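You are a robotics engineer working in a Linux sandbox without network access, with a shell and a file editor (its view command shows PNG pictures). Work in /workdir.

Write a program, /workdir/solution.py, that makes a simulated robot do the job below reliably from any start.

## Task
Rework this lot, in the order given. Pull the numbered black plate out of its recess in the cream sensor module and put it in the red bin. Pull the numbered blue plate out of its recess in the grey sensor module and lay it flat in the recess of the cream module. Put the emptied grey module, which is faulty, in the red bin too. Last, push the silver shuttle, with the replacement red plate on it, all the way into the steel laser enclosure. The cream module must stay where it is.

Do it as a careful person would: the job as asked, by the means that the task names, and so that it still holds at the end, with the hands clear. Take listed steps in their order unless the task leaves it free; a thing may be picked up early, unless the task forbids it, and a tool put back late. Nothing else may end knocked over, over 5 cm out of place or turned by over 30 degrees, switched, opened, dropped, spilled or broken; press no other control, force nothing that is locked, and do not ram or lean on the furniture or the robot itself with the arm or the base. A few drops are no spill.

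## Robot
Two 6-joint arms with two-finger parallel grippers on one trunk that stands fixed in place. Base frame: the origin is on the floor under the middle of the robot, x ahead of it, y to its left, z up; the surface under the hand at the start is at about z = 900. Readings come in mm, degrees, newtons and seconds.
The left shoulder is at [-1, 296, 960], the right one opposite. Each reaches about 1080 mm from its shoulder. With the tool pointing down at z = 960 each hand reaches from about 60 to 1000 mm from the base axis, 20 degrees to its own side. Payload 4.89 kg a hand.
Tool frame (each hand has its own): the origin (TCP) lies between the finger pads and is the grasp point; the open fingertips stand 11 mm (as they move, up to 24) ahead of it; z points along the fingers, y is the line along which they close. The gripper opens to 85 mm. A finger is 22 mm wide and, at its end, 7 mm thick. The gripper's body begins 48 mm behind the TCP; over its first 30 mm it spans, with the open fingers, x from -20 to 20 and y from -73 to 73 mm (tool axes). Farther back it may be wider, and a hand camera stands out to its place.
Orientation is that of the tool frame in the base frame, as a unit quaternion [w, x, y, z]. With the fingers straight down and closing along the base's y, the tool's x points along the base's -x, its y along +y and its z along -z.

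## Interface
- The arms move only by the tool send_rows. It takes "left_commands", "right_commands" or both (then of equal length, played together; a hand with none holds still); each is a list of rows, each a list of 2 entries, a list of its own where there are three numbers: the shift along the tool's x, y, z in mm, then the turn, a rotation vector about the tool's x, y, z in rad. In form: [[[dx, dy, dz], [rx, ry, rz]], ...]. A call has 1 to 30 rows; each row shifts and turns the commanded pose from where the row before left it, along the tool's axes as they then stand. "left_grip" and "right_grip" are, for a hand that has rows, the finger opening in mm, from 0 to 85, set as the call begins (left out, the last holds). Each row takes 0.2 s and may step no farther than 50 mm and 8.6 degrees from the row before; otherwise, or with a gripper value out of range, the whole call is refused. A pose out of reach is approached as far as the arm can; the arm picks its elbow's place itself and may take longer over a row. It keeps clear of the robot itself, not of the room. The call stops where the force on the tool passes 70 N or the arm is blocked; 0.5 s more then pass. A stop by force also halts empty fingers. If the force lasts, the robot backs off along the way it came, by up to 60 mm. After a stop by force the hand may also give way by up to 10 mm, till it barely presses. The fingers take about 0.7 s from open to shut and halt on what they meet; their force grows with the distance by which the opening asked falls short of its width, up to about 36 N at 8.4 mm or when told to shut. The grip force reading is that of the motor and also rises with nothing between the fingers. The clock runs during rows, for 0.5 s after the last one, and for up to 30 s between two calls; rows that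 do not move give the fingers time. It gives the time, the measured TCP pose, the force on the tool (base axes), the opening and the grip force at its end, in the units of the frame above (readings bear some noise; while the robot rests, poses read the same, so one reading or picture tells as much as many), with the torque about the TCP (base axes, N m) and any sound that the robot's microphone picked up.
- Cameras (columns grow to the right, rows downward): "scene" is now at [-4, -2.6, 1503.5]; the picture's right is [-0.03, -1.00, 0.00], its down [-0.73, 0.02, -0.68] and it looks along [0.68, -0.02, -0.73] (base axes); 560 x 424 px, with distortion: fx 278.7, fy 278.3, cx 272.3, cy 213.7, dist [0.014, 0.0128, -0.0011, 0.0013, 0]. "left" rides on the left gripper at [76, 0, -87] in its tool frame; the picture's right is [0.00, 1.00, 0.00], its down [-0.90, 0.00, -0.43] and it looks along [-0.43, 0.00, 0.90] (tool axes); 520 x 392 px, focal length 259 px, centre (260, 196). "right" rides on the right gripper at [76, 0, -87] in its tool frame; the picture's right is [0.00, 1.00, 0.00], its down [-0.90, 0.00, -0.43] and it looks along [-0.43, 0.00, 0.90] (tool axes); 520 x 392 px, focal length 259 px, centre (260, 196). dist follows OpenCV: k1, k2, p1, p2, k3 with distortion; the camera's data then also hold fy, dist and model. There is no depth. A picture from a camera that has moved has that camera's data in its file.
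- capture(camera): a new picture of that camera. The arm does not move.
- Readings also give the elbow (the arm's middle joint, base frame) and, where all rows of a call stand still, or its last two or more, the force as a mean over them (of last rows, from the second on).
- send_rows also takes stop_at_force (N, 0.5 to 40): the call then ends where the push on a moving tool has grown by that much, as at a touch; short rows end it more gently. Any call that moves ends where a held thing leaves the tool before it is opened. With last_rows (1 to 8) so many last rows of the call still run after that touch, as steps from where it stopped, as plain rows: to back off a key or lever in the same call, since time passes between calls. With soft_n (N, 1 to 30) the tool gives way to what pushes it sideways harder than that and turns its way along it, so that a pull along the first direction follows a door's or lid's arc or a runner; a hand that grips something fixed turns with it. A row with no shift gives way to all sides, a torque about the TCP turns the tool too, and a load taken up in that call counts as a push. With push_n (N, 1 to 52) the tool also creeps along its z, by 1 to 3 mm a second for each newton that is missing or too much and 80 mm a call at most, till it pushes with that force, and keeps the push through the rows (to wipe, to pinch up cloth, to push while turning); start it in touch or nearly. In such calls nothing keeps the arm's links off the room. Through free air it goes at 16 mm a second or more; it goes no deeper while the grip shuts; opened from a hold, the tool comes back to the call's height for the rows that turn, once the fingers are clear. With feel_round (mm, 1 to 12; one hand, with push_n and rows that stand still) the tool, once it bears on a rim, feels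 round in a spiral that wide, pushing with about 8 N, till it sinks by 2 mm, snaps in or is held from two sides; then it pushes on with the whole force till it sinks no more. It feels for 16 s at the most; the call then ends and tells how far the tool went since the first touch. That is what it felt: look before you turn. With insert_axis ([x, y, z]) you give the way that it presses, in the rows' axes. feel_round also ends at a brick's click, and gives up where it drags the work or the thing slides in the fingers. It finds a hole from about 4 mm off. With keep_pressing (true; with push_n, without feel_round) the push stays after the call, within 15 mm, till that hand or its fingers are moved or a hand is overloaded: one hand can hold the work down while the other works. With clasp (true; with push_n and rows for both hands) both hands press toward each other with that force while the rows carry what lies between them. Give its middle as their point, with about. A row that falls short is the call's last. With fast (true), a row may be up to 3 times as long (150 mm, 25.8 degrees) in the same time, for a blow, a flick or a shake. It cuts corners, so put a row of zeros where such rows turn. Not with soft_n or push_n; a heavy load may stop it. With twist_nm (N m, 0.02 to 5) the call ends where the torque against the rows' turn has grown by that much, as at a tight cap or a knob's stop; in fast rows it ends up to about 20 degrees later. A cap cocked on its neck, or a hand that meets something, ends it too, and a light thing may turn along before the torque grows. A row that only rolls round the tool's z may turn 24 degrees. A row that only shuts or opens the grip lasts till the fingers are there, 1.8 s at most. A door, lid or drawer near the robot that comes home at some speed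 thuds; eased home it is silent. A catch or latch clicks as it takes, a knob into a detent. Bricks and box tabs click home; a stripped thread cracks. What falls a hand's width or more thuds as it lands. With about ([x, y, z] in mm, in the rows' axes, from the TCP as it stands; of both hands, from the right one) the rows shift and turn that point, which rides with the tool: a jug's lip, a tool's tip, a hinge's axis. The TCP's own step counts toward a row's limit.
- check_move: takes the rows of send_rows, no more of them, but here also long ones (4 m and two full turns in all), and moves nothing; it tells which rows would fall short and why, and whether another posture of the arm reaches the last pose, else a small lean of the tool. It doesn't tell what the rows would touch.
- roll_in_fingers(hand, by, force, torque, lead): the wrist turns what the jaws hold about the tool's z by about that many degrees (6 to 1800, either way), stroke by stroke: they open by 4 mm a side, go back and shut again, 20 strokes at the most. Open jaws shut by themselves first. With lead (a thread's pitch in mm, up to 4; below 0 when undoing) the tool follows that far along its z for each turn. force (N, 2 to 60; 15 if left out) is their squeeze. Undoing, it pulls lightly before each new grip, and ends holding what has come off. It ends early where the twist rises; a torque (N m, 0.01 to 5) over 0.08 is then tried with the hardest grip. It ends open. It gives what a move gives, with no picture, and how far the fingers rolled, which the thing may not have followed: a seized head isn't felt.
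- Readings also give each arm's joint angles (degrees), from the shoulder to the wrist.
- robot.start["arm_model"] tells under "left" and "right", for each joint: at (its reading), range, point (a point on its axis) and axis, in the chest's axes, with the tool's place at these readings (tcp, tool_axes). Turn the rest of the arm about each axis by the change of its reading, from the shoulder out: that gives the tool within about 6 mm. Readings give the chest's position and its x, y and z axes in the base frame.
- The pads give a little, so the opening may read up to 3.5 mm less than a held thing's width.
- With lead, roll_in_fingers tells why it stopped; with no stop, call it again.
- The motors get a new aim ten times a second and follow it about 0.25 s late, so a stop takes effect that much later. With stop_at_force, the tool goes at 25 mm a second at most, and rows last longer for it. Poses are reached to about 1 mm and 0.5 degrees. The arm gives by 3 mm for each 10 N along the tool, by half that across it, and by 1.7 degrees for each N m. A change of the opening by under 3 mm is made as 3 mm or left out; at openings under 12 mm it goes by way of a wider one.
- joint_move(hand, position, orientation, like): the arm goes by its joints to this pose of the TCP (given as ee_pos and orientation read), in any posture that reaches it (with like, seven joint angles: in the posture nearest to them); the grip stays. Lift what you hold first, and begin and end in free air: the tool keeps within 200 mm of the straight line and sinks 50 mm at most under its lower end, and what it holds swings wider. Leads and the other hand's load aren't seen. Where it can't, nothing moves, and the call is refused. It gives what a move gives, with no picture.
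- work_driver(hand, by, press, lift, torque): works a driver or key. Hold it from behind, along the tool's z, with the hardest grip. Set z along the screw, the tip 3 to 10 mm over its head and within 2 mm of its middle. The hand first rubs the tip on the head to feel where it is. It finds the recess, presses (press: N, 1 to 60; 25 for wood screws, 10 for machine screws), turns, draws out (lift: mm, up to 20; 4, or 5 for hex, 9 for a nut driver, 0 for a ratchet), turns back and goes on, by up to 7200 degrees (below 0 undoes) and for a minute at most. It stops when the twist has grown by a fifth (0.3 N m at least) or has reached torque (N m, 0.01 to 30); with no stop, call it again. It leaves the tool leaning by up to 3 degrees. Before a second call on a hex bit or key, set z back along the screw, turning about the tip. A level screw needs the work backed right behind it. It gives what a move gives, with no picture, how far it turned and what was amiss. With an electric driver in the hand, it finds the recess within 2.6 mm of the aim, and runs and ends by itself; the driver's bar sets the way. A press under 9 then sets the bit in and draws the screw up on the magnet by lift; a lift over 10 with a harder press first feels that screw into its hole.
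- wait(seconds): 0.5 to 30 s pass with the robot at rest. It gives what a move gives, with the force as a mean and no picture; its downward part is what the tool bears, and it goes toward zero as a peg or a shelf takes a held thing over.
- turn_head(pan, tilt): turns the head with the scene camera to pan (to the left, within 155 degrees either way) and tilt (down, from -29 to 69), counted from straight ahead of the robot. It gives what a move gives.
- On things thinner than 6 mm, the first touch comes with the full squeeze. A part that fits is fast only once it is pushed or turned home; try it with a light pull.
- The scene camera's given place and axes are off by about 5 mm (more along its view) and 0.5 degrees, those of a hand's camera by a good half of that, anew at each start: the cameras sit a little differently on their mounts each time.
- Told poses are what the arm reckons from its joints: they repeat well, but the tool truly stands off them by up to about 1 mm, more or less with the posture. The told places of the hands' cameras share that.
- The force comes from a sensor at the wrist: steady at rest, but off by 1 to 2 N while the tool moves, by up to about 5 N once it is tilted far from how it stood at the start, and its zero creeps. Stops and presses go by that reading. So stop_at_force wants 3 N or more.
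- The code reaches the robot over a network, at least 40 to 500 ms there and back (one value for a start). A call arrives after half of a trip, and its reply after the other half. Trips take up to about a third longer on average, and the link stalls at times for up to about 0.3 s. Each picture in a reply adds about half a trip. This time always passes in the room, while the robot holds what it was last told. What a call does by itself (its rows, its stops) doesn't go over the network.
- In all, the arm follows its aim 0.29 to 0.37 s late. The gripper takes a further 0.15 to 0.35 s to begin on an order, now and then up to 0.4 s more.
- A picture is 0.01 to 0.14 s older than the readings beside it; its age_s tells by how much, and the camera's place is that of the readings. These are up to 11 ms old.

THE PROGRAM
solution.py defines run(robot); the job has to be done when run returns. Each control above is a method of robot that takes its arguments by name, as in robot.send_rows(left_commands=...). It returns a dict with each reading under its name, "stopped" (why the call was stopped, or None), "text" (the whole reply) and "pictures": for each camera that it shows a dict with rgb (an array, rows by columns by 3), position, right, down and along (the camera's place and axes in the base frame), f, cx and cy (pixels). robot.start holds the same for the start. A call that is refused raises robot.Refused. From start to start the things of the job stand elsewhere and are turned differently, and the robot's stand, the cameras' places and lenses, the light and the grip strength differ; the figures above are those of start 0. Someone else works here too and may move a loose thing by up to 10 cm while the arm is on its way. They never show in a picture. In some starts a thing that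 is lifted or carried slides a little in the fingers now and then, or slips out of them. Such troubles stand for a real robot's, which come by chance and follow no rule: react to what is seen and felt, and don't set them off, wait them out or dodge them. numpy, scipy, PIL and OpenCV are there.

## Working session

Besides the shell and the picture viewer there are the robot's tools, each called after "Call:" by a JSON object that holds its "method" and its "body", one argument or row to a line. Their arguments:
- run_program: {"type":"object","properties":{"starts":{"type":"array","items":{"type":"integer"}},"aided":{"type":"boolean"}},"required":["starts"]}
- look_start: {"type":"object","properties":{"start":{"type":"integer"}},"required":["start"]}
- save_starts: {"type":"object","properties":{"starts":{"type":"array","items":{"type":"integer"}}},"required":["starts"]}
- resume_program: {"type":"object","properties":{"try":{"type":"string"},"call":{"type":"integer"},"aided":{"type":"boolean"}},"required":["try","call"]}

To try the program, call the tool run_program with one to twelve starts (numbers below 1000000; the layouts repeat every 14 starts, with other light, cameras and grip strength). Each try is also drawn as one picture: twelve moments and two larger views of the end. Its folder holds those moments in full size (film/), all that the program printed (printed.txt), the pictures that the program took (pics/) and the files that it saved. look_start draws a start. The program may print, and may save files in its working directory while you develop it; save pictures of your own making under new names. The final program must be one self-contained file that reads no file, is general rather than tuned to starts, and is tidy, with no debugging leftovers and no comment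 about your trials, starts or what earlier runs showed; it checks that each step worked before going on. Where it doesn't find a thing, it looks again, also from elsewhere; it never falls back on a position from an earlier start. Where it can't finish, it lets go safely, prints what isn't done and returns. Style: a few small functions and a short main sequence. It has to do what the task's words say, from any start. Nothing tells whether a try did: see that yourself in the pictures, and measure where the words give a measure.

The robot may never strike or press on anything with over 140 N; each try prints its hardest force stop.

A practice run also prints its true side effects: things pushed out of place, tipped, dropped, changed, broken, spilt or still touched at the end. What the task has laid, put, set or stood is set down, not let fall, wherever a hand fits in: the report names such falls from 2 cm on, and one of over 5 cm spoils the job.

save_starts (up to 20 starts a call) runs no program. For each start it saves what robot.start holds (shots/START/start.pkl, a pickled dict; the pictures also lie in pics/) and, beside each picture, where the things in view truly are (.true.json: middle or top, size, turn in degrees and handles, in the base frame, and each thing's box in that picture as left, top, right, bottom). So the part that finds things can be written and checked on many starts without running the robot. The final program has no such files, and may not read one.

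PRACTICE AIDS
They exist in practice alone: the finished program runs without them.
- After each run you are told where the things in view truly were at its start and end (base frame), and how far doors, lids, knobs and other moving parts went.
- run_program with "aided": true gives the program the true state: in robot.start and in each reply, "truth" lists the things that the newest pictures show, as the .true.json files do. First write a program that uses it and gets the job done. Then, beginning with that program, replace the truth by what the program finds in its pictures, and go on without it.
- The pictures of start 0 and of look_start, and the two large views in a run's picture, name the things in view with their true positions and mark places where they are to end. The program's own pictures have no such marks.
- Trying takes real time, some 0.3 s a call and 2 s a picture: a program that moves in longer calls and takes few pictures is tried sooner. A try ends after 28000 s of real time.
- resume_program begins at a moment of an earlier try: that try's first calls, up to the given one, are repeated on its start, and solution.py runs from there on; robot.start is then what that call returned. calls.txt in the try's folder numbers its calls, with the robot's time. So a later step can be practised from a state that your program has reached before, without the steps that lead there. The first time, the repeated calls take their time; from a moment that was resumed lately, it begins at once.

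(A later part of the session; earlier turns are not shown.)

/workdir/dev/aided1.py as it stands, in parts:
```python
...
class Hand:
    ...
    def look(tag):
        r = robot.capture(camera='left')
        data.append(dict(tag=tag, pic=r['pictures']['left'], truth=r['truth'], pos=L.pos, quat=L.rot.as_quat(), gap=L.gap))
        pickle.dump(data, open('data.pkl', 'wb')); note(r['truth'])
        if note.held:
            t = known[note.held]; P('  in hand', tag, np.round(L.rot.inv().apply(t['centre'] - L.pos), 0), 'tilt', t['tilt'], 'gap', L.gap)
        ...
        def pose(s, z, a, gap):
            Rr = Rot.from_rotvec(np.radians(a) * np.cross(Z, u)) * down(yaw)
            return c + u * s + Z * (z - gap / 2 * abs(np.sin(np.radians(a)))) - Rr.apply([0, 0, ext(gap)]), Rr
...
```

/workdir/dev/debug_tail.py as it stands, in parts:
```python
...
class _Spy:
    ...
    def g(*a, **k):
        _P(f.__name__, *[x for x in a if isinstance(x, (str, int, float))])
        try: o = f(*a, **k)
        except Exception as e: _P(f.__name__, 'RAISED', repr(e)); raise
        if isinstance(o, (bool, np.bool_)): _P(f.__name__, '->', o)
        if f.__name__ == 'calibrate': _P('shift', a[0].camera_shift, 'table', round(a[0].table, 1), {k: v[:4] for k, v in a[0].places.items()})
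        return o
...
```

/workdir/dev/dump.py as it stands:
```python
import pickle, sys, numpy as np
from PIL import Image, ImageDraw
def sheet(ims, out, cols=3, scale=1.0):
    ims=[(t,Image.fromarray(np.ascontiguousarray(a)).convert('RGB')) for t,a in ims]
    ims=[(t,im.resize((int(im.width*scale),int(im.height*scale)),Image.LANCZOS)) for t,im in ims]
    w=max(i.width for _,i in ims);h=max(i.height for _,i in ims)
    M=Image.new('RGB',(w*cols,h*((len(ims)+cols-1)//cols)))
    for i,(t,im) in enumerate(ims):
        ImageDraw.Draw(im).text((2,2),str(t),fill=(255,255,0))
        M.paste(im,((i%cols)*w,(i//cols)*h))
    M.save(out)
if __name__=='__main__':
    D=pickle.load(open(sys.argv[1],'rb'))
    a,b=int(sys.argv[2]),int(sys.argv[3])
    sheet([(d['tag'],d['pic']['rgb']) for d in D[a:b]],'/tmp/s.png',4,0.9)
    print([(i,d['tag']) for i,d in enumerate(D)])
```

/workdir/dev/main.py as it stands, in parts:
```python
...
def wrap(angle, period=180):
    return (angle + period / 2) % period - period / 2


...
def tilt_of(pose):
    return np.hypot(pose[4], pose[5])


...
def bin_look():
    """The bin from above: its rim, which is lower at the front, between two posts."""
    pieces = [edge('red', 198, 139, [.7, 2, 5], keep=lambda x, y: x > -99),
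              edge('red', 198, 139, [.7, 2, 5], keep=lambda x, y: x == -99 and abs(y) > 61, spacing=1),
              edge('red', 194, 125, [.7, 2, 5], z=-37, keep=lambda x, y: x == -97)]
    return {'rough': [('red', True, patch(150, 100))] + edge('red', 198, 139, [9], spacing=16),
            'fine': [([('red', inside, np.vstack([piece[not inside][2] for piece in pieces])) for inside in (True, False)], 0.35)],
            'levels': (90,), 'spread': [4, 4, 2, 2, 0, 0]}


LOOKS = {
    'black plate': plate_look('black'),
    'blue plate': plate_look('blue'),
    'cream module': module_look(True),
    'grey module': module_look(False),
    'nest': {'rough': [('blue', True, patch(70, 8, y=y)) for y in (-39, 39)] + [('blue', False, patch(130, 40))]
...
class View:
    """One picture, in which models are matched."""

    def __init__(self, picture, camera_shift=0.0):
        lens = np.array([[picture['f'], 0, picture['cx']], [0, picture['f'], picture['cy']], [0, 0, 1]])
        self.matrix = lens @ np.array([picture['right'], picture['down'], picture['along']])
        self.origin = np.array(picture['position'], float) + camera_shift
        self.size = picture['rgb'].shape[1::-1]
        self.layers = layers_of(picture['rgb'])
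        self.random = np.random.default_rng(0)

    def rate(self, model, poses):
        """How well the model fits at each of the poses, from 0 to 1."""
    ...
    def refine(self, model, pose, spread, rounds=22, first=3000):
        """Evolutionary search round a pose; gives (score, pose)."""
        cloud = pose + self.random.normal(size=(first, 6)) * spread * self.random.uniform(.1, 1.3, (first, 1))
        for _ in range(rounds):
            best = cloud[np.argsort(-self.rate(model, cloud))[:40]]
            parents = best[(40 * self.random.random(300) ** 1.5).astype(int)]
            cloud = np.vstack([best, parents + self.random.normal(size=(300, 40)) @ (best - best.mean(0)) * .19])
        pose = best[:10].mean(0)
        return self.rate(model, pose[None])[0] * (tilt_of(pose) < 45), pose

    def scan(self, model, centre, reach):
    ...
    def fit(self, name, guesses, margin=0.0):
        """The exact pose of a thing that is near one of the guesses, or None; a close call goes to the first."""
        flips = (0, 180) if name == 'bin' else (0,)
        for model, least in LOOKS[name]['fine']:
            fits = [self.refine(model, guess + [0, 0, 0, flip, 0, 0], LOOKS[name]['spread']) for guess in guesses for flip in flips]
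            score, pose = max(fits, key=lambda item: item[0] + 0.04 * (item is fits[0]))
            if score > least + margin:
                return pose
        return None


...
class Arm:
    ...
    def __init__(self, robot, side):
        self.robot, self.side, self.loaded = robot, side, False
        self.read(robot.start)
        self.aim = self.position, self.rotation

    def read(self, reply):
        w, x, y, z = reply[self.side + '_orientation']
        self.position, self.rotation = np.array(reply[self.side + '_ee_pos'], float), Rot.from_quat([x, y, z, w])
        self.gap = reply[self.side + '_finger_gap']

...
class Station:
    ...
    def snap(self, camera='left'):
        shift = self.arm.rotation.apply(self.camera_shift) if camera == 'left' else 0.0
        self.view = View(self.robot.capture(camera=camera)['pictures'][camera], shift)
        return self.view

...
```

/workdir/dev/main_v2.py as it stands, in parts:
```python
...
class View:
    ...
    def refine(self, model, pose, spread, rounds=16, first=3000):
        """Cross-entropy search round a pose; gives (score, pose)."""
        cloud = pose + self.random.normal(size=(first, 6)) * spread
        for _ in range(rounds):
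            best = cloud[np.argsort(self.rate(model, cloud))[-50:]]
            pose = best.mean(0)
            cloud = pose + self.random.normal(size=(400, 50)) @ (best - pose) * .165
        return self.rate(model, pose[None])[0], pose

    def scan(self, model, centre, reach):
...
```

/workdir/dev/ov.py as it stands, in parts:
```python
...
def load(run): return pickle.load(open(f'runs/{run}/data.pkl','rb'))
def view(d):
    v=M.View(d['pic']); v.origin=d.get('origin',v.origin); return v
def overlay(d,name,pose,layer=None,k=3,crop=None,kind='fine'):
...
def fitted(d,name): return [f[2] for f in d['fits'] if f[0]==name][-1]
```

```bash
cd /workdir && ls; ls dev; cat dev/build.sh dev/debug_tail.py dev/x_stress.py dev/brief.sh dev/ov.py dev/bench.py; cat /tmp/b.py /tmp/b2.py; nproc
```

```text
dev
pics
runs
shots
solution.py
start0
aided1.py
base.py
bench.py
brief.sh
build.sh
debug_tail.py
dump.py
geo.py
layouts.py
main.py
main_v1.py
main_v2.py
mc_way.py
mont.py
ov.py
rect.py
refit.py
see.py
t_coarse.py
t_fine.py
t_layers.py
x_drag.py
x_drop.py
x_pinch.py
x_push.py
x_stress.py
cd /workdir && cat dev/main.py "$@" dev/debug_tail.py > solution.py && python -m pyflakes dev/main.py 2>/dev/null; python -c "import ast;ast.parse(open('/workdir/solution.py').read())"


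# ================= development wrapper =================
import pickle as _pk, functools as _ft, traceback as _tb
_log = open('log.txt', 'w'); _data = []; _t = [0.0]; _truth = [None]
np.set_printoptions(precision=1, suppress=True, floatmode='fixed', linewidth=200)
def _P(*a): print(f'{_t[0]:6.1f}', *a, file=_log, flush=True)
class _Spy:
    def __init__(s, r): s._r = r; s.start = s.last = r.start; s.Refused = r.Refused
    def send_rows(s, **k):
        r = s.last = s._r.send_rows(**k); _t[0] = r['t']
        h = [l.strip() for l in r['text'].split('\n') if 'heard' in l]
        if r['stopped'] or h: _P('    stop' if r['stopped'] else '    sound', (r['stopped'] or '')[:70] if 'as was asked' not in (r['stopped'] or '') else 'touch', h or '', np.array(r['left_ee_pos']), 'gap', r['left_finger_gap'], 'F', r['left_ft_force'])
        return r
    def capture(s, **k):
        r = s._r.capture(**k); _truth[0] = r.get('truth'); l = s.last
        _data.append(dict(n=len(_data), t=l['t'], cam=k['camera'], pic=r['pictures'][k['camera']], truth=r.get('truth'), pos=np.array(l['left_ee_pos']), quat=l['left_orientation'], gap=l['left_finger_gap'], fits=[]))
        return r
    def __getattr__(s, n): return getattr(s._r, n)
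_TN = {'black plate': ('marked plate', 1.5), 'blue plate': ('marked plate', 1.5), 'cream module': ('sensor module', 13.5), 'grey module': ('sensor module', 13.5), 'bin': ('reject bin', 45), 'red plate': ('blank plate', 2)}
_fit, _refine = View.fit, View.refine
def _refine2(self, *a, **k):
    o = _refine(self, *a, **k); self.scores = getattr(self, 'scores', []) + [o[0]]; return o
def _fit2(self, name, guesses, **k):
    self.scores = []; p = _fit(self, name, guesses, **k); e = ''
    _data[-1]['origin'] = self.origin; _data[-1]['fits'].append((name, [g.copy() for g in guesses], None if p is None else p.copy()))
    ts = [t for t in (_truth[0] or []) if t['name'] == _TN[name][0]]
    if p is not None and ts:
        t = min(ts, key=lambda t: np.linalg.norm(p[:3] - t['centre']))
        e = f"err {p[:3] - t['centre'] - UP * _TN[name][1]} yaw {wrap(p[3] - t['yaw'] - 90 * (name == 'bin')):.1f} tilt {t['tilt']}"
    _P(f'  #{len(_data) - 1} fit', name, p, 'score', ' '.join(f'{x:.2f}' for x in sorted(self.scores)[::-1][:4]), e)
    return p
View.fit, View.refine = _fit2, _refine2
def _trace(f):
    @_ft.wraps(f)
    def g(*a, **k):
        _P(f.__name__, *[x for x in a if isinstance(x, (str, int, float))])
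        try: o = f(*a, **k)
        except Exception as e: _P(f.__name__, 'RAISED', repr(e)); raise
        if isinstance(o, (bool, np.bool_)): _P(f.__name__, '->', o)
        if f.__name__ == 'calibrate': _P('shift', a[0].camera_shift, 'table', round(a[0].table, 1), {k: v[:4] for k, v in a[0].places.items()})
        return o
    return g
for _n in 'calibrate drag_flat push_clear make_room slide_plate rock_out pinch_up take_module put_in_bin lay_in_recess lies_in_bin lies_in_recess push_shuttle withdraw'.split():
    if _n in globals(): globals()[_n] = _trace(globals()[_n])
_run = run
def run(robot):
    try: _run(_Spy(robot))
    except Exception: _P(_tb.format_exc()); raise
    finally: _pk.dump(_data, open('data.pkl', 'wb'))

TRIES = 30
_rng = np.random.default_rng()
_drops = {'black plate': 3, 'blue plate': 3, 'grey module': 1}
_plan = {}
_move0 = Arm.move
def _move(arm, position, rotation=None, **k):
    if not (arm.loaded and _plan):
        return _move0(arm, position, rotation, **k)
    st = _plan['station']
    pts = [arm.position.copy()] + ([np.array(k['via'], float)] if k.get('via') is not None else []) + [np.array(position, float)]
    for a, b in zip(pts, pts[1:]):
        for f in np.linspace(0, 1, int(apart(a, b) / 3) + 1)[1:]:
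            p = a + f * (b - a); _plan['left'] -= 3
            if _plan['left'] < 0 or (np.abs(local(st.places['bin'], p))[:2] - [99, 70]).max() < 40 and _plan['bin']:
                rot = arm.rotation * Rot.from_rotvec((arm.rotation.inv() * (rotation or arm.aim[1])).as_rotvec() * f) * Rot.from_euler('Z', _rng.normal() * 4, degrees=True)
                name = _plan['name']; _plan.clear(); _drops[name] -= 1
                _move0(arm, p, rot, step=30, via=a if a is not pts[0] else None)
                arm.loaded = False; arm.grip(70)
                _P('=== DROPPED', name, p, 'from cream', (p - st.places['cream module'][:3])[:2])
                raise Slipped
    return _move0(arm, position, rotation, **k)
Arm.move = _move
def _dropping(put, goal):
    def g(station, name):
        _plan.clear()
        if _drops[name] > 0:
            d = apart(station.arm.position, station.places[goal])
            left = _rng.uniform(0, max(d - 130, 60)) if goal == 'bin' else _rng.choice([_rng.uniform(0, d), d - _rng.uniform(30, 110)])
            _plan.update(station=station, name=name, left=left, bin=goal == 'bin')
        try: return put(station, name)
        finally: _plan.clear()
    g.__name__ = put.__name__
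    return g
put_in_bin = _dropping(put_in_bin, 'bin'); lay_in_recess = _dropping(lay_in_recess, 'cream module')
def push_shuttle(station): pass
for r in "$@"; do echo "## $r"; grep -v "lies_in_\|make_room\|fit bin\|push_clear -> False\|push_clear [bg]\|drag_flat -> False\|drag_flat [b]\|module None\|fit cream\|slide_plate b\|slide_plate -> True\|rock_out [0-9]\|pinch_up b\|take_module g\|stop touch\|put_in_bin [bg]\|lay_in_recess b\|calibrate\|shift" runs/$r/log.txt | sed -E 's/ score ([0-9.]+)[0-9. ]*/ s \1 /; s/ +/ /g; s/ F \[.*//; s/stopped in row.*left the tool[^[]*/LEFT /; s/ err \[[^]]*\] yaw [-0-9.]*//; s/ fit / /; s/([0-9])\.[0-9]( |\])/\1\2/g' | cut -c1-120; done
import pickle,sys,importlib,numpy as np,cv2
sys.path.insert(0,'dev')
import main as M
from dump import sheet
def load(run): return pickle.load(open(f'runs/{run}/data.pkl','rb'))
def view(d):
    v=M.View(d['pic']); v.origin=d.get('origin',v.origin); return v
def overlay(d,name,pose,layer=None,k=3,crop=None,kind='fine'):
    v=view(d)
    im=d['pic']['rgb'] if layer is None else cv2.cvtColor((v.layers[layer]*255).astype(np.uint8),cv2.COLOR_GRAY2RGB)
    im=cv2.resize(im,None,fx=k,fy=k,interpolation=cv2.INTER_CUBIC);allp=[]
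    if pose is not None:
      for l,w,p in (M.LOOKS[name][kind][0][0] if kind=='fine' else M.LOOKS[name][kind]):
        q=(pose[:3]+M.turn_of(pose).apply(p)-v.origin)@v.matrix.T;q=(q[:,:2]/q[:,2:]+.5)*k-.5;allp.append(q)
        for a in q: cv2.circle(im,tuple(np.round(a).astype(int)),1,(255,255,0) if w else (255,0,255),-1)
    if crop: x0,y0,x1,y1=crop;im=im[y0*k:y1*k,x0*k:x1*k]
    return im
def fitted(d,name): return [f[2] for f in d['fits'] if f[0]==name][-1]
import sys,glob,time,pickle; sys.path.insert(0,'/workdir/dev')
from ov import *
np.set_printoptions(precision=2,suppress=True,linewidth=200)
def cases():
    out=[]
    for r in sorted(glob.glob('runs/*/data.pkl')):
        run=r.split('/')[1]
        if run<'019': continue
        for d in load(run):
            if 'origin' not in d or not d['truth'] or d['n']<4: continue
            for name,g,p in d['fits'][:1]:
                if 'plate' not in name or name=='red plate': continue
                ts=[t for t in d['truth'] if t['name']=='marked plate']
                if not ts: continue
                t=min(ts,key=lambda t:np.linalg.norm(np.array(t['centre'])-g[0][:3]))
                if np.linalg.norm(np.array(t['centre'][:2])-d['pos'][:2])>110: continue
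                out.append(dict(run=run,n=d['n'],name=name,pic=d['pic'],origin=d['origin'],pos=d['pos'],truth=np.array([*t['centre'],t['yaw'],0,0])+[0,0,1.5,0,0,0],tilt=t['tilt'],g=g,p=p))
    return out
if __name__=='__main__':
    C=cases();pickle.dump(C,open('/tmp/cases.pkl','wb'));print(len(C),sorted(c['tilt'] for c in C if c['tilt']>4))
import sys,time,pickle; sys.path.insert(0,'/workdir/dev')
from ov import *
C=pickle.load(open('/tmp/cases.pkl','rb'))
def old(self,model,pose,spread): return self.refine(model,pose,spread)
def new(first=1500,rounds=14,n=300,keep=40,c=.12,scale=4):
  def f(self,model,pose,spread):
    cloud=pose+self.random.normal(size=(first,6))*spread*self.random.uniform(.1,1.3,(first,1))
    for _ in range(rounds):
        best=cloud[np.argsort(-self.rate(model,cloud))[:keep]]
        parents=best[np.minimum(self.random.exponential(keep/scale,n).astype(int),keep-1)]
        cloud=np.vstack([best,parents+self.random.normal(size=(n,keep))@(best-best.mean(0))*c])
    return self.rate(model,best[:1])[0],best[:10].mean(0)
  return f
algs={'old':old,'new.12':new(),'new.16':new(c=.16),'new.2':new(c=.2),'new.16 r20':new(c=.16,rounds=20),'s2':new(c=.16,scale=2,rounds=20)}
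rng=np.random.default_rng(1);res={k:[] for k in algs};T={k:0 for k in algs}
sel=[c for c in C if c['tilt']<90][::3]
for c in sel:
    v=view(c);L=M.LOOKS[c['name']]
    for sig in (1,3,5):
        g=c['truth']+rng.normal(size=6)*[sig,sig,sig*.7,sig*.6,0,0]
        for k,f in algs.items():
            t=time.process_time();s,p=f(v,L['fine'][0][0],g,L['spread']);T[k]+=time.process_time()-t
            res[k].append((sig,s,np.linalg.norm(p[:2]-c['truth'][:2]),p[2]-c['truth'][2],c['tilt']))
best=np.max([np.array(r)[:,1].reshape(-1,3).max(1) for r in res.values()],0).repeat(3)
for k,r in res.items():
    r=np.array(r);ok=r[:,1]>best*.85;good=best>.4
    print(k,len(r),'t',round(T[k]/len(r),3),'ok',[round(ok[(r[:,0]==s)&good].mean(),3) for s in (1,3,5)],'tilted',round(ok[(r[:,4]>4)&good].mean(),2),'rel',round((r[ok,1]/best[ok]).mean(),3),'xy',np.median(r[ok&good,2]).round(2),'z sd',r[ok&good,3].std().round(2))
import sys,time,pickle; sys.path.insert(0,'/workdir/dev')
from ov import *
C=pickle.load(open('/tmp/cases.pkl','rb'))
def old(self,model,pose,spread): return self.refine(model,pose,spread)
def new(first=1500,rounds=14,n=300,keep=40,c=.12,scale=4):
  def f(self,model,pose,spread):
    cloud=pose+self.random.normal(size=(first,6))*spread*self.random.uniform(.1,1.3,(first,1))
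    for _ in range(rounds):
        best=cloud[np.argsort(-self.rate(model,cloud))[:keep]]
        parents=best[np.minimum(self.random.exponential(keep/scale,n).astype(int),keep-1)]
        cloud=np.vstack([best,parents+self.random.normal(size=(n,keep))@(best-best.mean(0))*c])
    return self.rate(model,best[:1])[0],best[:10].mean(0)
  return f
algs={'old':old,'s2':new(c=.16,scale=2,rounds=20),'s2 3000':new(first=3000,c=.16,scale=2,rounds=20),'s2 .19':new(first=3000,c=.19,scale=2,rounds=22,keep=40)}
rng=np.random.default_rng(1);res={k:[] for k in algs};T={k:0 for k in algs}
sel=[c for c in C if c['name']=='blue plate' and c['truth'][1]>190 and c['pos'][2]>1000 and c['tilt']<4]*3+[c for c in C if 4<c['tilt']<90]*2+[c for c in C if c['run']=='025_start123' and c['n'] in (26,27,28)]*10
for c in sel:
    v=view(c);L=M.LOOKS[c['name']]
    for sig in (1,3,5):
        g=c['truth']+rng.normal(size=6)*[sig,sig,sig*.7,sig*.6,0,0]
        for k,f in algs.items():
            t=time.process_time();s,p=f(v,L['fine'][0][0],g,L['spread']);T[k]+=time.process_time()-t
            res[k].append((sig,s,np.linalg.norm(p[:2]-c['truth'][:2]),p[2]-c['truth'][2],c['tilt']))
best=np.max([np.array(r)[:,1].reshape(-1,3).max(1) for r in res.values()],0).repeat(3)
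for k,r in res.items():
    r=np.array(r);ok=r[:,1]>best*.85;good=best>.4
    print(k,len(r),'t',round(T[k]/len(r),3),'ok',[round(ok[(r[:,0]==s)&good].mean(),3) for s in (1,3,5)],'tilted',round(ok[(r[:,4]>4)&good].mean(),2),'rel',round((r[ok,1]/best[ok]).mean(),3),'xy',np.median(r[ok&good,2]).round(2),'z sd',r[ok&good,3].std().round(2))
2
```

```bash
cd /workdir && cat dev/refit.py; ls runs; du -sh runs; df -h /workdir | tail -1
```

```text
import sys;sys.path.insert(0,'/workdir/dev')
from ov import *
np.set_printoptions(precision=1,suppress=True,floatmode='fixed')
TN = {'black plate': ('marked plate', 1.5), 'blue plate': ('marked plate', 1.5), 'cream module': ('sensor module', 13.5), 'grey module': ('sensor module', 13.5), 'bin': ('reject bin', 45), 'red plate': ('blank plate', 2)}
name=sys.argv[1]
for run in sys.argv[2:]:
  for d in load(run):
    for n,gs,p0 in d['fits'][::-1]:
        if n!=name or (p0 is None and name!='bin'): continue
        v=view(d);L=M.LOOKS[name]
        if name=='cream module': gs=[np.array([*g[:2],924.5,g[3],0,0]) for g in gs]
        fs=sorted([v.refine(L['fine'][0][0],g+[0,0,0,f,0,0],L['spread']) for g in gs for f in ((0,180) if name=='bin' else (0,))],key=lambda a:-a[0])
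        sc,p=fs[0];ts=[t for t in d['truth'] or [] if t['name']==TN[name][0]]
        if not ts: print(run,d['n'],'no truth',round(sc,2));break
        t=min(ts,key=lambda t:np.linalg.norm(p[:3]-t['centre']))
        other=[s for s,q in fs if abs(M.wrap(q[3]-p[3],360))>90]
        print(run[4:],d['n'],f'{sc:.2f}',f'flip {other[0]:.2f}' if other else '',p[:3]-t['centre']-M.UP*TN[name][1],'yaw',round(M.wrap(p[3]-t['yaw']-90*(name=='bin'),360 if name=='bin' else 180),1));break
002_start0
003_start0
004_start0
005_start0
006_start0
006_start1
006_start6
007_start6
008_start0
008_start6
009_start2
010_start0
010_start1
010_start2
010_start3
010_start4
010_start5
011_start0
011_start10
011_start4
011_start7
011_start8
011_start9
012_start13
012_start6
013_start13
013_start6
014_start6
015_start13
016_start6
017_start6
018_start6
019_start101
019_start105
019_start111
020_start101
021_start101
021_start104
021_start105
022_start105
023_start105
024_start105
025_start112
025_start113
025_start114
025_start115
025_start116
025_start117
025_start118
025_start119
025_start120
025_start121
025_start122
025_start123
026_start124
026_start125
026_start126
027_start124
027_start125
027_start126
1.6G	runs
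/dev/vda        252G  3.2G   78G   4% /
```

```bash
cd /workdir && grep -h "fit" runs/027_start12*/log.txt | awk '{print}' | grep -v None | python3 -c "
import sys,re
for l in sys.stdin:
    m=re.search(r'err \[([^]]*)\] yaw ([-0-9.]+)',l)
    if not m: print('noerr',l.strip()[:150]);continue
    e=[float(x) for x in m.group(1).split()]
    if max(abs(e[0]),abs(e[1]))>5 or abs(e[2])>6 or abs(float(m.group(2)))>5: print(re.sub(' +',' ',l.strip())[:170])
" | head -60
```

```text
95.5 #10 fit bin [1310.1 275.6 212.0 296.4 0.0 0.0] score 0.35 0.22 err [ 558.1 -10.4 -778.0] yaw 73.4 tilt 0
121.3 #11 fit bin [824.3 272.4 765.0 224.3 0.0 0.0] score 0.35 0.33 err [ 72.3 -13.6 -225.0] yaw 1.3 tilt 0
371.0 #27 fit black plate [706.4 236.6 898.4 -45.8 -1.1 2.1] score 0.79 0.79 0.40 0.07 err [-0.6 -0.4 -8.1] yaw 0.2 tilt 180
374.8 #28 fit black plate [706.6 237.8 900.2 -45.9 -0.1 2.4] score 0.83 0.83 0.83 0.39 err [-0.4 0.8 -6.3] yaw 0.1 tilt 180
404.5 #32 fit blue plate [639.1 18.8 882.4 -90.7 -1.5 -1.4] score 0.54 0.54 err [ 4.1 -12.2 -44.1] yaw 0.3 tilt 0
485.1 #40 fit blue plate [620.0 -29.2 753.2 93.7 -17.2 8.5] score 0.47 0.43 0.00 0.00 err [ 14.0 -83.2 -168.3] yaw 1.7 tilt 51
488.5 #41 fit blue plate [604.2 38.8 831.5 92.2 -8.9 -18.5] score 0.87 0.87 0.46 0.00 err [ -1.8 -15.2 -90.0] yaw 0.2 tilt 51
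492.5 #42 fit blue plate [609.1 21.9 814.5 91.8 0.6 -13.3] score 0.46 0.00 0.00 0.00 err [ 3.1 -32.1 -107.0] yaw -0.2 tilt 51
495.6 #43 fit blue plate [607.6 80.8 715.1 91.0 13.2 2.7] score 0.41 0.36 0.00 0.00 err [ 1.6 26.8 -206.4] yaw -1.0 tilt 51
505.9 #45 fit blue plate [608.8 55.0 870.4 92.1 2.1 30.6] score 0.79 0.56 0.21 0.00 err [ 2.8 1.0 -51.1] yaw 0.1 tilt 51
528.1 #46 fit blue plate [615.0 97.0 849.8 91.3 7.5 31.6] score 0.77 0.75 0.00 0.00 err [ 0.0 -3.0 -72.7] yaw 0.3 tilt 52
531.9 #47 fit blue plate [618.5 101.4 830.9 90.8 2.2 8.1] score 0.81 0.81 0.53 0.34 err [ 3.5 1.4 -91.6] yaw -0.2 tilt 52
552.6 #48 fit blue plate [608.9 114.1 871.9 81.0 -4.9 -22.9] score 0.42 0.13 0.00 0.00 err [ -2.1 -2.9 -46.6] yaw -0.0 tilt 40
555.8 #49 fit blue plate [609.7 117.8 895.6 81.1 -1.1 -32.4] score 0.44 0.30 0.00 0.00 err [ -1.3 0.8 -22.9] yaw 0.1 tilt 40
797.4 #63 fit blue plate [529.2 135.1 762.7 -95.5 -12.3 18.2] score 0.40 0.32 0.00 0.00 err [ 0.2 -8.9 -155.8] yaw 0.5 tilt 38
973.7 #78 fit bin [720.2 271.1 950.2 313.8 0.0 0.0] score 0.63 0.63 0.56 0.55 err [-31.8 -14.9 -39.8] yaw -89.2 tilt 0
12.9 #1 fit black plate [474.1 254.8 930.6 89.7 0.0 -0.5] score 0.70 err [-0.9 3.8 6.1] yaw -0.3 tilt 0
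35.3 #4 fit bin [627.2 232.8 956.0 160.5 0.0 0.0] score 0.43 0.38 err [-13.8 -14.2 -34.0] yaw -0.5 tilt 0
93.2 #11 fit bin [807.8 139.6 868.5 160.7 0.0 0.0] score 0.41 0.37 err [ 135.8 -106.4 -121.5] yaw -0.3 tilt 0
119.0 #15 fit black plate [475.1 234.1 882.0 -72.4 -1.1 3.1] score 0.60 0.59 err [ 0.1 -14.9 -42.5] yaw -0.4 tilt 0
127.7 #16 fit black plate [470.6 256.8 910.6 -75.7 28.3 -5.4] score 0.50 0.48 err [ -5.4 6.8 -13.9] yaw -5.7 tilt 0
137.5 #17 fit bin [652.7 255.6 968.0 151.0 0.0 0.0] score 0.36 0.36 err [-19.3 9.6 -22.0] yaw -10.0 tilt 0
168.0 #20 fit bin [669.5 238.0 969.5 160.6 0.0 0.0] score 0.47 0.46 err [ -2.5 -8.0 -20.5] yaw -0.4 tilt 0
195.0 #22 fit bin [726.2 221.2 916.8 164.5 0.0 0.0] score 0.42 0.42 err [ 9.2 -30.8 -73.2] yaw -0.5 tilt 0
208.7 #23 fit bin [724.6 222.3 918.5 164.5 0.0 0.0] score 0.42 0.42 err [ 7.6 -29.7 -71.5] yaw -0.5 tilt 0
220.1 #24 fit bin [721.1 223.4 920.0 164.6 0.0 0.0] score 0.42 0.42 err [ 4.1 -28.6 -70.0] yaw -0.4 tilt 0
246.3 #26 fit bin [762.9 195.1 882.9 344.9 0.0 0.0] score 0.42 0.38 err [ 44.9 -56.9 -107.1] yaw -0.1 tilt 0
265.2 #27 fit bin [822.6 239.0 669.3 180.3 0.0 0.0] score 0.37 0.34 err [ 104.6 -13.0 -320.7] yaw 15.3 tilt 0
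285.4 #29 fit bin [737.2 226.6 890.1 164.8 0.0 0.0] score 0.49 0.46 err [ 19.2 -25.4 -99.9] yaw -0.2 tilt 0
303.6 #31 fit bin [737.5 226.5 891.2 164.9 0.0 0.0] score 0.49 0.46 err [ 19.5 -25.5 -98.8] yaw -0.1 tilt 0
321.8 #33 fit bin [737.7 226.2 891.5 164.9 0.0 0.0] score 0.49 0.45 err [ 19.7 -25.8 -98.5] yaw -0.1 tilt 0
331.9 #34 fit bin [738.0 227.4 889.4 164.9 0.0 0.0] score 0.49 0.46 err [ 19.0 -24.6 -100.6] yaw -0.1 tilt 0
350.0 #36 fit bin [737.8 227.1 889.1 164.9 0.0 0.0] score 0.49 0.46 err [ 18.8 -24.9 -100.9] yaw -0.1 tilt 0
368.2 #38 fit bin [737.4 228.1 893.2 164.9 0.0 0.0] score 0.49 0.46 err [ 18.4 -23.9 -96.8] yaw -0.1 tilt 0
378.8 #39 fit bin [737.7 228.1 893.2 164.9 0.0 0.0] score 0.49 0.46 err [ 18.7 -23.9 -96.8] yaw -0.1 tilt 0
397.1 #41 fit bin [737.7 226.6 891.6 164.9 0.0 0.0] score 0.49 0.46 err [ 18.7 -25.4 -98.4] yaw -0.1 tilt 0
415.1 #43 fit bin [737.8 227.7 892.2 164.8 0.0 0.0] score 0.49 0.45 err [ 18.8 -24.3 -97.8] yaw -0.2 tilt 0
425.6 #44 fit bin [737.7 227.3 889.5 164.8 0.0 0.0] score 0.49 0.45 err [ 18.7 -24.7 -100.5] yaw -0.2 tilt 0
443.7 #46 fit bin [738.4 226.0 888.7 164.8 0.0 0.0] score 0.49 0.46 err [ 19.4 -26.0 -101.3] yaw -0.2 tilt 0
462.0 #48 fit bin [748.3 221.5 880.9 344.8 0.0 0.0] score 0.49 0.45 err [ 29.3 -30.5 -109.1] yaw -0.2 tilt 0
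472.3 #49 fit bin [739.0 227.6 888.3 164.8 0.0 0.0] score 0.49 0.46 err [ 20.0 -24.4 -101.7] yaw -0.2 tilt 0
490.5 #51 fit bin [737.4 227.3 892.3 164.9 0.0 0.0] score 0.49 0.46 err [ 18.4 -24.7 -97.7] yaw -0.1 tilt 0
508.9 #53 fit bin [738.3 227.0 889.8 164.8 0.0 0.0] score 0.49 0.45 err [ 19.3 -25.0 -100.2] yaw -0.2 tilt 0
519.5 #54 fit bin [737.9 227.3 890.2 164.8 0.0 0.0] score 0.49 0.46 err [ 18.9 -24.7 -99.8] yaw -0.2 tilt 0
537.8 #56 fit bin [737.6 227.3 891.0 164.8 0.0 0.0] score 0.49 0.45 err [ 18.6 -24.7 -99.0] yaw -0.2 tilt 0
556.4 #58 fit bin [738.2 227.5 889.5 164.8 0.0 0.0] score 0.49 0.45 err [ 19.2 -24.5 -100.5] yaw -0.2 tilt 0
566.4 #59 fit bin [738.3 227.6 889.9 164.8 0.0 0.0] score 0.49 0.45 err [ 19.3 -24.4 -100.1] yaw -0.2 tilt 0
584.8 #61 fit bin [750.7 221.3 877.1 344.8 0.0 0.0] score 0.49 0.45 err [ 31.7 -30.7 -112.9] yaw -0.2 tilt 0
602.9 #63 fit bin [736.9 228.0 893.6 164.8 0.0 0.0] score 0.49 0.45 err [ 17.9 -24.0 -96.4] yaw -0.2 tilt 0
612.9 #64 fit bin [738.1 228.2 892.6 164.9 0.0 0.0] score 0.49 0.46 err [ 19.1 -23.8 -97.4] yaw -0.1 tilt 0
81.2 #11 fit bin [863.7 55.9 825.9 496.1 0.0 0.0] score 0.40 0.35 err [ 115.7 -158.1 -164.1] yaw 42.1 tilt 0
176.9 #18 fit bin [785.2 66.2 911.7 274.5 0.0 0.0] score 0.49 0.45 0.44 0.44 err [ 19.2 -88.8 -78.3] yaw 0.5 tilt 0
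180.4 #19 fit bin [763.8 152.0 925.3 274.6 0.0 0.0] score 0.46 0.46 0.46 0.45 err [ -2.2 -3.0 -64.7] yaw 0.6 tilt 0
284.3 #30 fit blue plate [482.2 175.5 918.2 -89.7 3.5 -11.4] score 0.74 0.41 0.39 0.39 err [-0.8 1.5 6.7] yaw 0.3 tilt 160
287.2 #31 fit blue plate [482.2 175.2 922.9 -89.0 8.1 -17.2] score 0.77 0.77 0.39 0.35 err [-0.8 1.2 11.4] yaw 1.0 tilt 160
310.7 #32 fit blue plate [494.5 172.8 931.8 -84.3 16.3 -2.7] score 0.75 0.73 0.52 0.52 err [-1.5 1.8 24.3] yaw 0.7 tilt 170
313.3 #33 fit blue plate [492.3 174.2 933.4 -83.4 15.9 -2.5] score 0.74 0.72 0.48 0.37 err [-3.7 3.2 25.9] yaw 1.6 tilt 170
332.8 #34 fit blue plate [498.5 159.0 913.9 -85.0 3.8 -7.5] score 0.77 0.77 0.48 0.47 err [-0.5 1.0 6.4] yaw -0.0 tilt 171
noerr 356.8   #35 fit blue plate [502.1 158.5 909.6 -87.2   3.8   0.5] score 0.91 0.90 0.52 0.49
noerr 359.4   #36 fit blue plate [501.7 158.6 909.8 -87.0   3.7   0.9] score 0.90 0.90 0.90 0.52
```

```bash
cd /workdir && cp dev/main.py dev/main_v3.py && python - <<'E'
import re
s=open('dev/main.py').read()
s=s.replace("""'levels': (90,), 'spread': [4, 4, 2, 2, 0, 0]}""","""'levels': (90,), 'spread': [4, 4, 0, 2, 0, 0]}""")
s=s.replace("""    def __init__(self, picture, camera_shift=0.0):
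""","""    def __init__(self, picture, camera_shift, table):
""")
s=s.replace("""        self.origin = np.array(picture['position'], float) + camera_shift
""","""        self.origin, self.table = np.array(picture['position'], float) + camera_shift, table
""")
s=s.replace('''        """Evolutionary search round a pose; gives (score, pose)."""
        cloud = pose + self.random.normal(size=(first, 6)) * spread * self.random.uniform(.1, 1.3, (first, 1))
        for _ in range(rounds):
            best = cloud[np.argsort(-self.rate(model, cloud))[:40]]
''','''        """Evolutionary search near a pose, with no corner under the table; gives (score, pose)."""
        cloud = pose + self.random.normal(size=(first, 6)) * spread * self.random.uniform(.1, 1.3, (first, 1))
        limit = np.multiply(spread, [7, 7, 4, 12, 20, 20])
        for _ in range(rounds):
            cloud = np.clip(cloud, pose - limit, pose + limit)
            cloud[:, 2] = np.maximum(cloud[:, 2], self.table + np.abs(np.sin(np.radians(cloud[:, 4:]))) @ [53, 23])
            best = cloud[np.argsort(-self.rate(model, cloud))[:40]]
''')
s=s.replace("""        return self.rate(model, pose[None])[0] * (tilt_of(pose) < 45), pose
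""","""        return self.rate(model, pose[None])[0], pose
""")
s=s.replace("""        flips = (0, 180) if name == 'bin' else (0,)
        for model, least in LOOKS[name]['fine']:
            fits = [self.refine(model, guess + [0, 0, 0, flip, 0, 0], LOOKS[name]['spread']) for guess in guesses for flip in flips]
""","""        look, guesses = LOOKS[name], np.array(guesses)
        if not look['spread'][2]:
            guesses[:, 2] = self.table + look['levels'][0]
        if name == 'bin':
            guesses = np.vstack([guesses, guesses + [0, 0, 0, 180, 0, 0]])
        for model, least in look['fine']:
            fits = [self.refine(model, guess, look['spread']) for guess in guesses]
""")
s=s.replace("""['pictures'][camera], shift)""","""['pictures'][camera], shift, self.table)""")
open('dev/main.py','w').write(s)
s=open('dev/ov.py').read()
s=s.replace("M.View(d['pic'])","M.View(d['pic'],0.,900.)")
open('dev/ov.py','w').write(s)
E
cat > dev/regress.py <<'E'
import sys,glob,pickle,time;sys.path.insert(0,'/workdir/dev')
from ov import *
from multiprocessing import Pool
np.set_printoptions(precision=1,suppress=True,floatmode='fixed',linewidth=200)
TN = {'black plate': ('marked plate', 1.5), 'blue plate': ('marked plate', 1.5), 'cream module': ('sensor module', 13.5), 'grey module': ('sensor module', 13.5), 'bin': ('reject bin', 45), 'red plate': ('blank plate', 2)}
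_r=M.View.refine
def rf(s,*a,**k):
    o=_r(s,*a,**k);s.sc.append(o[0]);return o
M.View.refine=rf
def one(run):
    out=[]
    for d in load(run):
        if 'origin' not in d or not d['truth'] or d['n']<3: continue
        v=view(d)
        for name,gs,p0 in d['fits']:
            if len(sys.argv)>2 and name not in sys.argv[2]: continue
            ts=[t for t in d['truth'] if t['name']==TN[name][0]]
            if not ts: continue
            v.sc=[];p=v.fit(name,gs)
            ref=gs[0] if p is None else p
            t=min(ts,key=lambda t:np.linalg.norm(ref[:3]-t['centre']))
            tr=np.array([*t['centre'],t['yaw']+90*(name=='bin')])+[0,0,TN[name][1],0]
            f=lambda p: None if p is None else np.array([*(p[:3]-tr[:3]),M.wrap(p[3]-tr[3])])
            out.append(dict(run=run,n=d['n'],name=name,e=f(p),e0=f(p0),p=p,g=[f(g) for g in gs],tilt=t['tilt'],score=max(v.sc[-len(gs)*(1+(name=='bin')):]),pos=d['pos'],gap=d['gap']))
    return out
if __name__=='__main__':
    runs=[r.split('/')[1] for r in sorted(glob.glob('runs/*/data.pkl'))];runs=[r for r in runs if r>=sys.argv[1]]
    R=sum(Pool(2).map(one,runs,1),[]);pickle.dump(R,open('/tmp/reg.pkl','wb'));print(len(R))
E
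time OMP_NUM_THREADS=1 python dev/regress.py 025
```

```text
967
real	2m57.779s
user	5m18.843s
sys	0m8.070s
```

```bash
cd /workdir && cat > dev/rep.py <<'E'
import pickle,numpy as np,sys
np.set_printoptions(precision=1,suppress=True,floatmode='fixed',linewidth=200)
R=pickle.load(open('/tmp/reg.pkl','rb'))
bad=lambda e:e is not None and (np.hypot(*e[:2])>5 or abs(e[2])>7 or abs(e[3])>4)
import collections
c=collections.Counter()
for r in R:
    k='none' if r['e'] is None else 'bad' if bad(r['e']) else 'ok';k0='none' if r['e0'] is None else 'bad' if bad(r['e0']) else 'ok'
    c[r['name'],k0,k]+=1
    near=min(np.hypot(*g[:2]) for g in r['g'])
    if k=='bad' or k=='none' and k0=='ok': print(r['run'][:3],r['run'][9:],r['n'],r['name'],k0,'->',r['e'],round(r['score'],2),'tilt',r['tilt'],'guess',r['g'][0],'near',round(near))
for k in sorted(c): print(k,c[k])
E
python dev/rep.py | cut -c1-170
```

```text
025 113 18 grey module ok -> [  0.1  -2.6 -12.1   2.4] 0.54 tilt 0 guess [ 0.5 -0.9 -5.7  0.2] near 1
025 116 18 blue plate bad -> [ 7.4 -1.9 -4.0 -1.3] 0.42 tilt 0 guess [ 6.0 -0.8 -5.0 -0.6] near 6
025 116 19 blue plate bad -> [ -0.9  -1.7 -12.4  -0.6] 0.54 tilt 0 guess [ 6.6 -1.6 -0.5 -0.6] near 7
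025 116 24 grey module bad -> [ -0.6  -2.9 -12.5   0.2] 0.59 tilt 0 guess [ 0.2 -0.1 -7.3 -0.4] near 0
025 117 20 grey module bad -> [ -1.4  -1.7 -11.3   0.8] 0.58 tilt 0 guess [-0.1 -0.1 -6.4  0.0] near 0
025 118 3 black plate bad -> [-0.5 -3.7  8.1 -0.1] 0.75 tilt 0 guess [0.3 2.6 7.9 0.0] near 1
025 121 3 black plate bad -> [ 1.4  6.2 -3.6 -0.1] 0.64 tilt 0 guess [-1.8 -4.8 -2.8 -0.0] near 5
025 123 28 blue plate bad -> [ -4.0  26.1  24.9 -78.1] 0.43 tilt 0 guess [  3.5  23.1 -21.5  87.1] near 18
027 124 33 blue plate ok -> [-0.5 -4.1 -8.1  0.3] 0.44 tilt 0 guess [ 8.1 -0.8 -0.4 -0.8] near 8
027 124 55 blue plate none -> [ 5.1  2.1 13.2  0.5] 0.37 tilt 0 guess [16.8  2.4  6.2  7.5] near 17
027 124 65 blue plate none -> [ 5.1  1.4  8.3 -0.3] 0.41 tilt 11 guess [15.1  0.6 13.3 -0.8] near 15
027 125 16 black plate bad -> [ -1.7  -6.3 -15.1   1.3] 0.39 tilt 0 guess [ -8.8   1.6   0.4 -20.2] near 9
027 125 19 black plate none -> [-0.6  3.9 11.9 -0.3] 0.43 tilt 19 guess [-8.3 24.9 13.2 10.2] near 26
027 125 28 black plate ok -> None 0.51 tilt 0 guess [  3.2 -73.7  -0.4   0.3] near 25
027 125 30 black plate ok -> [-0.1 -7.2 -0.4 -0.1] 0.44 tilt 0 guess [ 11.6 -24.7  -0.7   0.2] near 27
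027 125 32 black plate ok -> [-0.3 -7.4 -0.9 -0.0] 0.43 tilt 0 guess [ 11.6 -26.4  -0.6   0.1] near 29
027 125 35 black plate ok -> [-0.2 -7.1 -0.6 -0.0] 0.44 tilt 0 guess [ 11.1 -26.9  -0.2   0.1] near 29
027 125 37 black plate ok -> [ 0.1 -7.5 -0.6  0.0] 0.42 tilt 0 guess [ 10.4 -25.6  -0.3   0.0] near 28
027 125 40 black plate ok -> [-0.0 -7.3 -1.0 -0.0] 0.43 tilt 0 guess [ 11.1 -25.8  -0.5   0.3] near 28
027 125 42 black plate ok -> [ 0.1 -7.0 -0.6 -0.0] 0.42 tilt 0 guess [ 11.4 -25.3  -0.2   0.2] near 28
027 125 45 black plate ok -> [ 0.1 -7.1 -0.8 -0.1] 0.43 tilt 0 guess [ 12.1 -24.8  -0.4   0.1] near 28
027 125 47 black plate ok -> [ 0.1 -7.2 -0.5 -0.1] 0.42 tilt 0 guess [ 11.4 -25.2  -0.3   0.1] near 28
027 125 50 black plate ok -> [ 0.1 -7.1 -0.6 -0.0] 0.43 tilt 0 guess [ 11.4 -25.1  -0.4   0.1] near 28
027 125 52 black plate ok -> [-0.0 -7.2 -0.9 -0.0] 0.45 tilt 0 guess [ 12.5 -24.2  -0.2   0.3] near 27
027 125 55 black plate ok -> [-0.3 -6.9 -1.1  0.0] 0.43 tilt 0 guess [ 11.4 -25.6  -0.1   0.2] near 28
027 125 57 black plate ok -> [ 0.1 -7.4 -0.8  0.0] 0.44 tilt 0 guess [ 11.2 -25.5  -0.4   0.1] near 28
027 125 60 black plate ok -> [ 0.1 -7.2 -0.4 -0.0] 0.43 tilt 0 guess [ 11.0 -25.3  -0.6   0.1] near 28
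027 125 62 black plate ok -> [ 0.1 -7.4 -0.2  0.0] 0.44 tilt 0 guess [ 11.9 -25.2  -0.1   0.2] near 28
027 126 4 bin none -> [-27.2 -31.8   0.0  89.9] 0.4 tilt 0 guess [-29.0 -21.5   0.0  88.8] near 36
027 126 11 black plate ok -> [ 0.2  1.2 10.6 -0.0] 0.38 tilt 0 guess [ 0.3  0.5 22.4  0.6] near 1
027 126 13 bin ok -> [-5.1 -0.1  0.0  0.8] 0.36 tilt 0 guess [-0.3  1.3  0.5 -0.3] near 1
027 126 19 bin none -> [  3.3 -61.2   0.0   0.5] 0.39 tilt 0 guess [ 19.2 -88.8 -78.3   0.5] near 91
027 126 26 blue plate ok -> None 0.43 tilt 180 guess [-52.2  16.4  24.2  26.3] near 55
027 126 30 blue plate none -> [-0.3  1.8  8.4  0.5] 0.78 tilt 160 guess [-16.1   9.7  -3.1 -18.8] near 19
027 126 30 blue plate ok -> [-0.3  1.7  8.0  0.4] 0.77 tilt 160 guess [-16.1   9.7  -3.1 -18.8] near 19
027 126 31 blue plate none -> [-0.8  1.3 11.5  1.0] 0.77 tilt 160 guess [-0.8  1.5  6.7  0.3] near 2
027 126 31 blue plate bad -> [-0.8  1.3 11.5  1.0] 0.77 tilt 160 guess [-0.8  1.5  6.7  0.3] near 2
027 126 32 blue plate none -> [-1.6  1.8 24.4  0.6] 0.75 tilt 170 guess [ 9.1 -5.7 15.4 -4.0] near 11
027 126 32 blue plate bad -> [-1.6  1.9 24.7  0.6] 0.75 tilt 170 guess [ 9.1 -5.7 15.4 -4.0] near 0
027 126 33 blue plate none -> [-3.7  3.2 25.9  1.6] 0.74 tilt 170 guess [-1.5  1.8 24.3  0.7] near 2
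027 126 33 blue plate bad -> [-3.7  3.2 25.9  1.6] 0.74 tilt 170 guess [-1.5  1.8 24.3  0.7] near 2
027 126 34 blue plate none -> [-1.1  0.9 13.9  1.0] 0.74 tilt 171 guess [ 0.1 -7.8 25.9  1.6] near 8
027 126 34 blue plate ok -> [-1.1  0.9 13.9  1.0] 0.77 tilt 171 guess [ 0.1 -7.8 25.9  1.6] near 1
('bin', 'bad', 'none') 33
('bin', 'bad', 'ok') 4
('bin', 'none', 'bad') 2
('bin', 'none', 'none') 59
('bin', 'none', 'ok') 1
('bin', 'ok', 'bad') 1
('bin', 'ok', 'ok') 107
('black plate', 'bad', 'bad') 3
('black plate', 'bad', 'ok') 2
('black plate', 'none', 'bad') 1
('black plate', 'none', 'none') 5
('black plate', 'none', 'ok') 10
('black plate', 'ok', 'bad') 15
('black plate', 'ok', 'none') 1
('black plate', 'ok', 'ok') 157
('blue plate', 'bad', 'bad') 6
('blue plate', 'bad', 'none') 2
('blue plate', 'bad', 'ok') 12
('blue plate', 'none', 'bad') 7
('blue plate', 'none', 'none') 9
('blue plate', 'none', 'ok') 14
('blue plate', 'ok', 'bad') 3
('blue plate', 'ok', 'none') 1
('blue plate', 'ok', 'ok') 128
('cream module', 'none', 'none') 135
('cream module', 'ok', 'ok') 38
('grey module', 'bad', 'bad') 2
('grey module', 'none', 'none') 108
('grey module', 'none', 'ok') 1
('grey module', 'ok', 'bad') 1
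('grey module', 'ok', 'ok') 89
('red plate', 'ok', 'ok') 10
```

```bash
cd /workdir && grep -A12 "lay_in_recess" runs/025_start116/log.txt | cut -c1-200 | head -30; python - <<'E'
import sys;sys.path.insert(0,'dev')
from ov import *
D=load('025_start116')
ims=[]
for n in (18,19):
    d=D[n];t=[t for t in d['truth'] if t['name']=='marked plate'];print(d['pos'],d['gap'],[(x['centre'],x['yaw'],x['tilt']) for x in t])
    ims.append(overlay(d,'blue plate',fitted(d,'blue plate'),k=2))
cv2.imwrite('/tmp/o.png',np.hstack(ims)[...,::-1])
E
```

```text
 134.0 lay_in_recess blue plate
 141.6   #16 fit blue plate [423.6 251.7 951.3 -90.6  -0.0  -2.2] score 0.73 0.73 0.54 err [-1.4 -0.3 -0.2] yaw -0.6 tilt 2
 145.7     stop touch  [423.7 251.0 942.6] gap 49.5 F [0.3, 0.4, 0.2]
 151.8   #17 fit blue plate [430.0 250.2 919.5 -90.6  -5.2  -0.5] score 0.58 0.58 0.21 0.13 err [ 6.0 -0.8 -5.0] yaw -0.6 tilt 0
 151.8 lies_in_recess blue plate
 151.8   #17 fit cream module [423.6 251.4 924.0 -90.6   0.0   0.0] score 0.68 0.68 err [-1.4  0.4 -0.5] yaw -0.6 tilt 0
 151.8 slide_plate blue plate -1.0 0
 156.9   #18 fit blue plate [431.4 249.1 920.4 -91.3  -3.4  -3.6] score 0.42 0.42 err [ 7.4 -1.9 -4.1] yaw -1.3 tilt 0
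 160.0     stop touch  [410.3 248.8 940.9] gap 56.4 F [0.4, 0.1, 0.9]
 164.0   #19 fit blue plate [416.5 250.8 907.9 -90.4   5.1   1.2] score 0.54 0.53 err [ -0.5  -2.2 -16.6] yaw -0.4 tilt 0
 168.1     stop touch  [404.1 253.2 938.7] gap 57.6 F [0.4, -2.0, 4.9]
 173.1   #20 fit blue plate [415.2 252.9 925.0 -90.5  -0.1  -0.4] score 0.70 0.53 err [-0.8 -0.1  0.5] yaw -0.5 tilt 0
 176.7     stop touch  [401.3 253.0 941.0] gap 56.7 F [0.2, 0.4, 0.4]
[408.9 252.  950.7] 56.4 [([639.0, 288.0, 905.0], -81.0, 0), ([424.0, 251.0, 923.0], -90.0, 0)]
[401.3 251.6 947.6] 56.4 [([639.0, 288.0, 905.0], -81.0, 0), ([417.0, 253.0, 923.0], -90.0, 0)]
```

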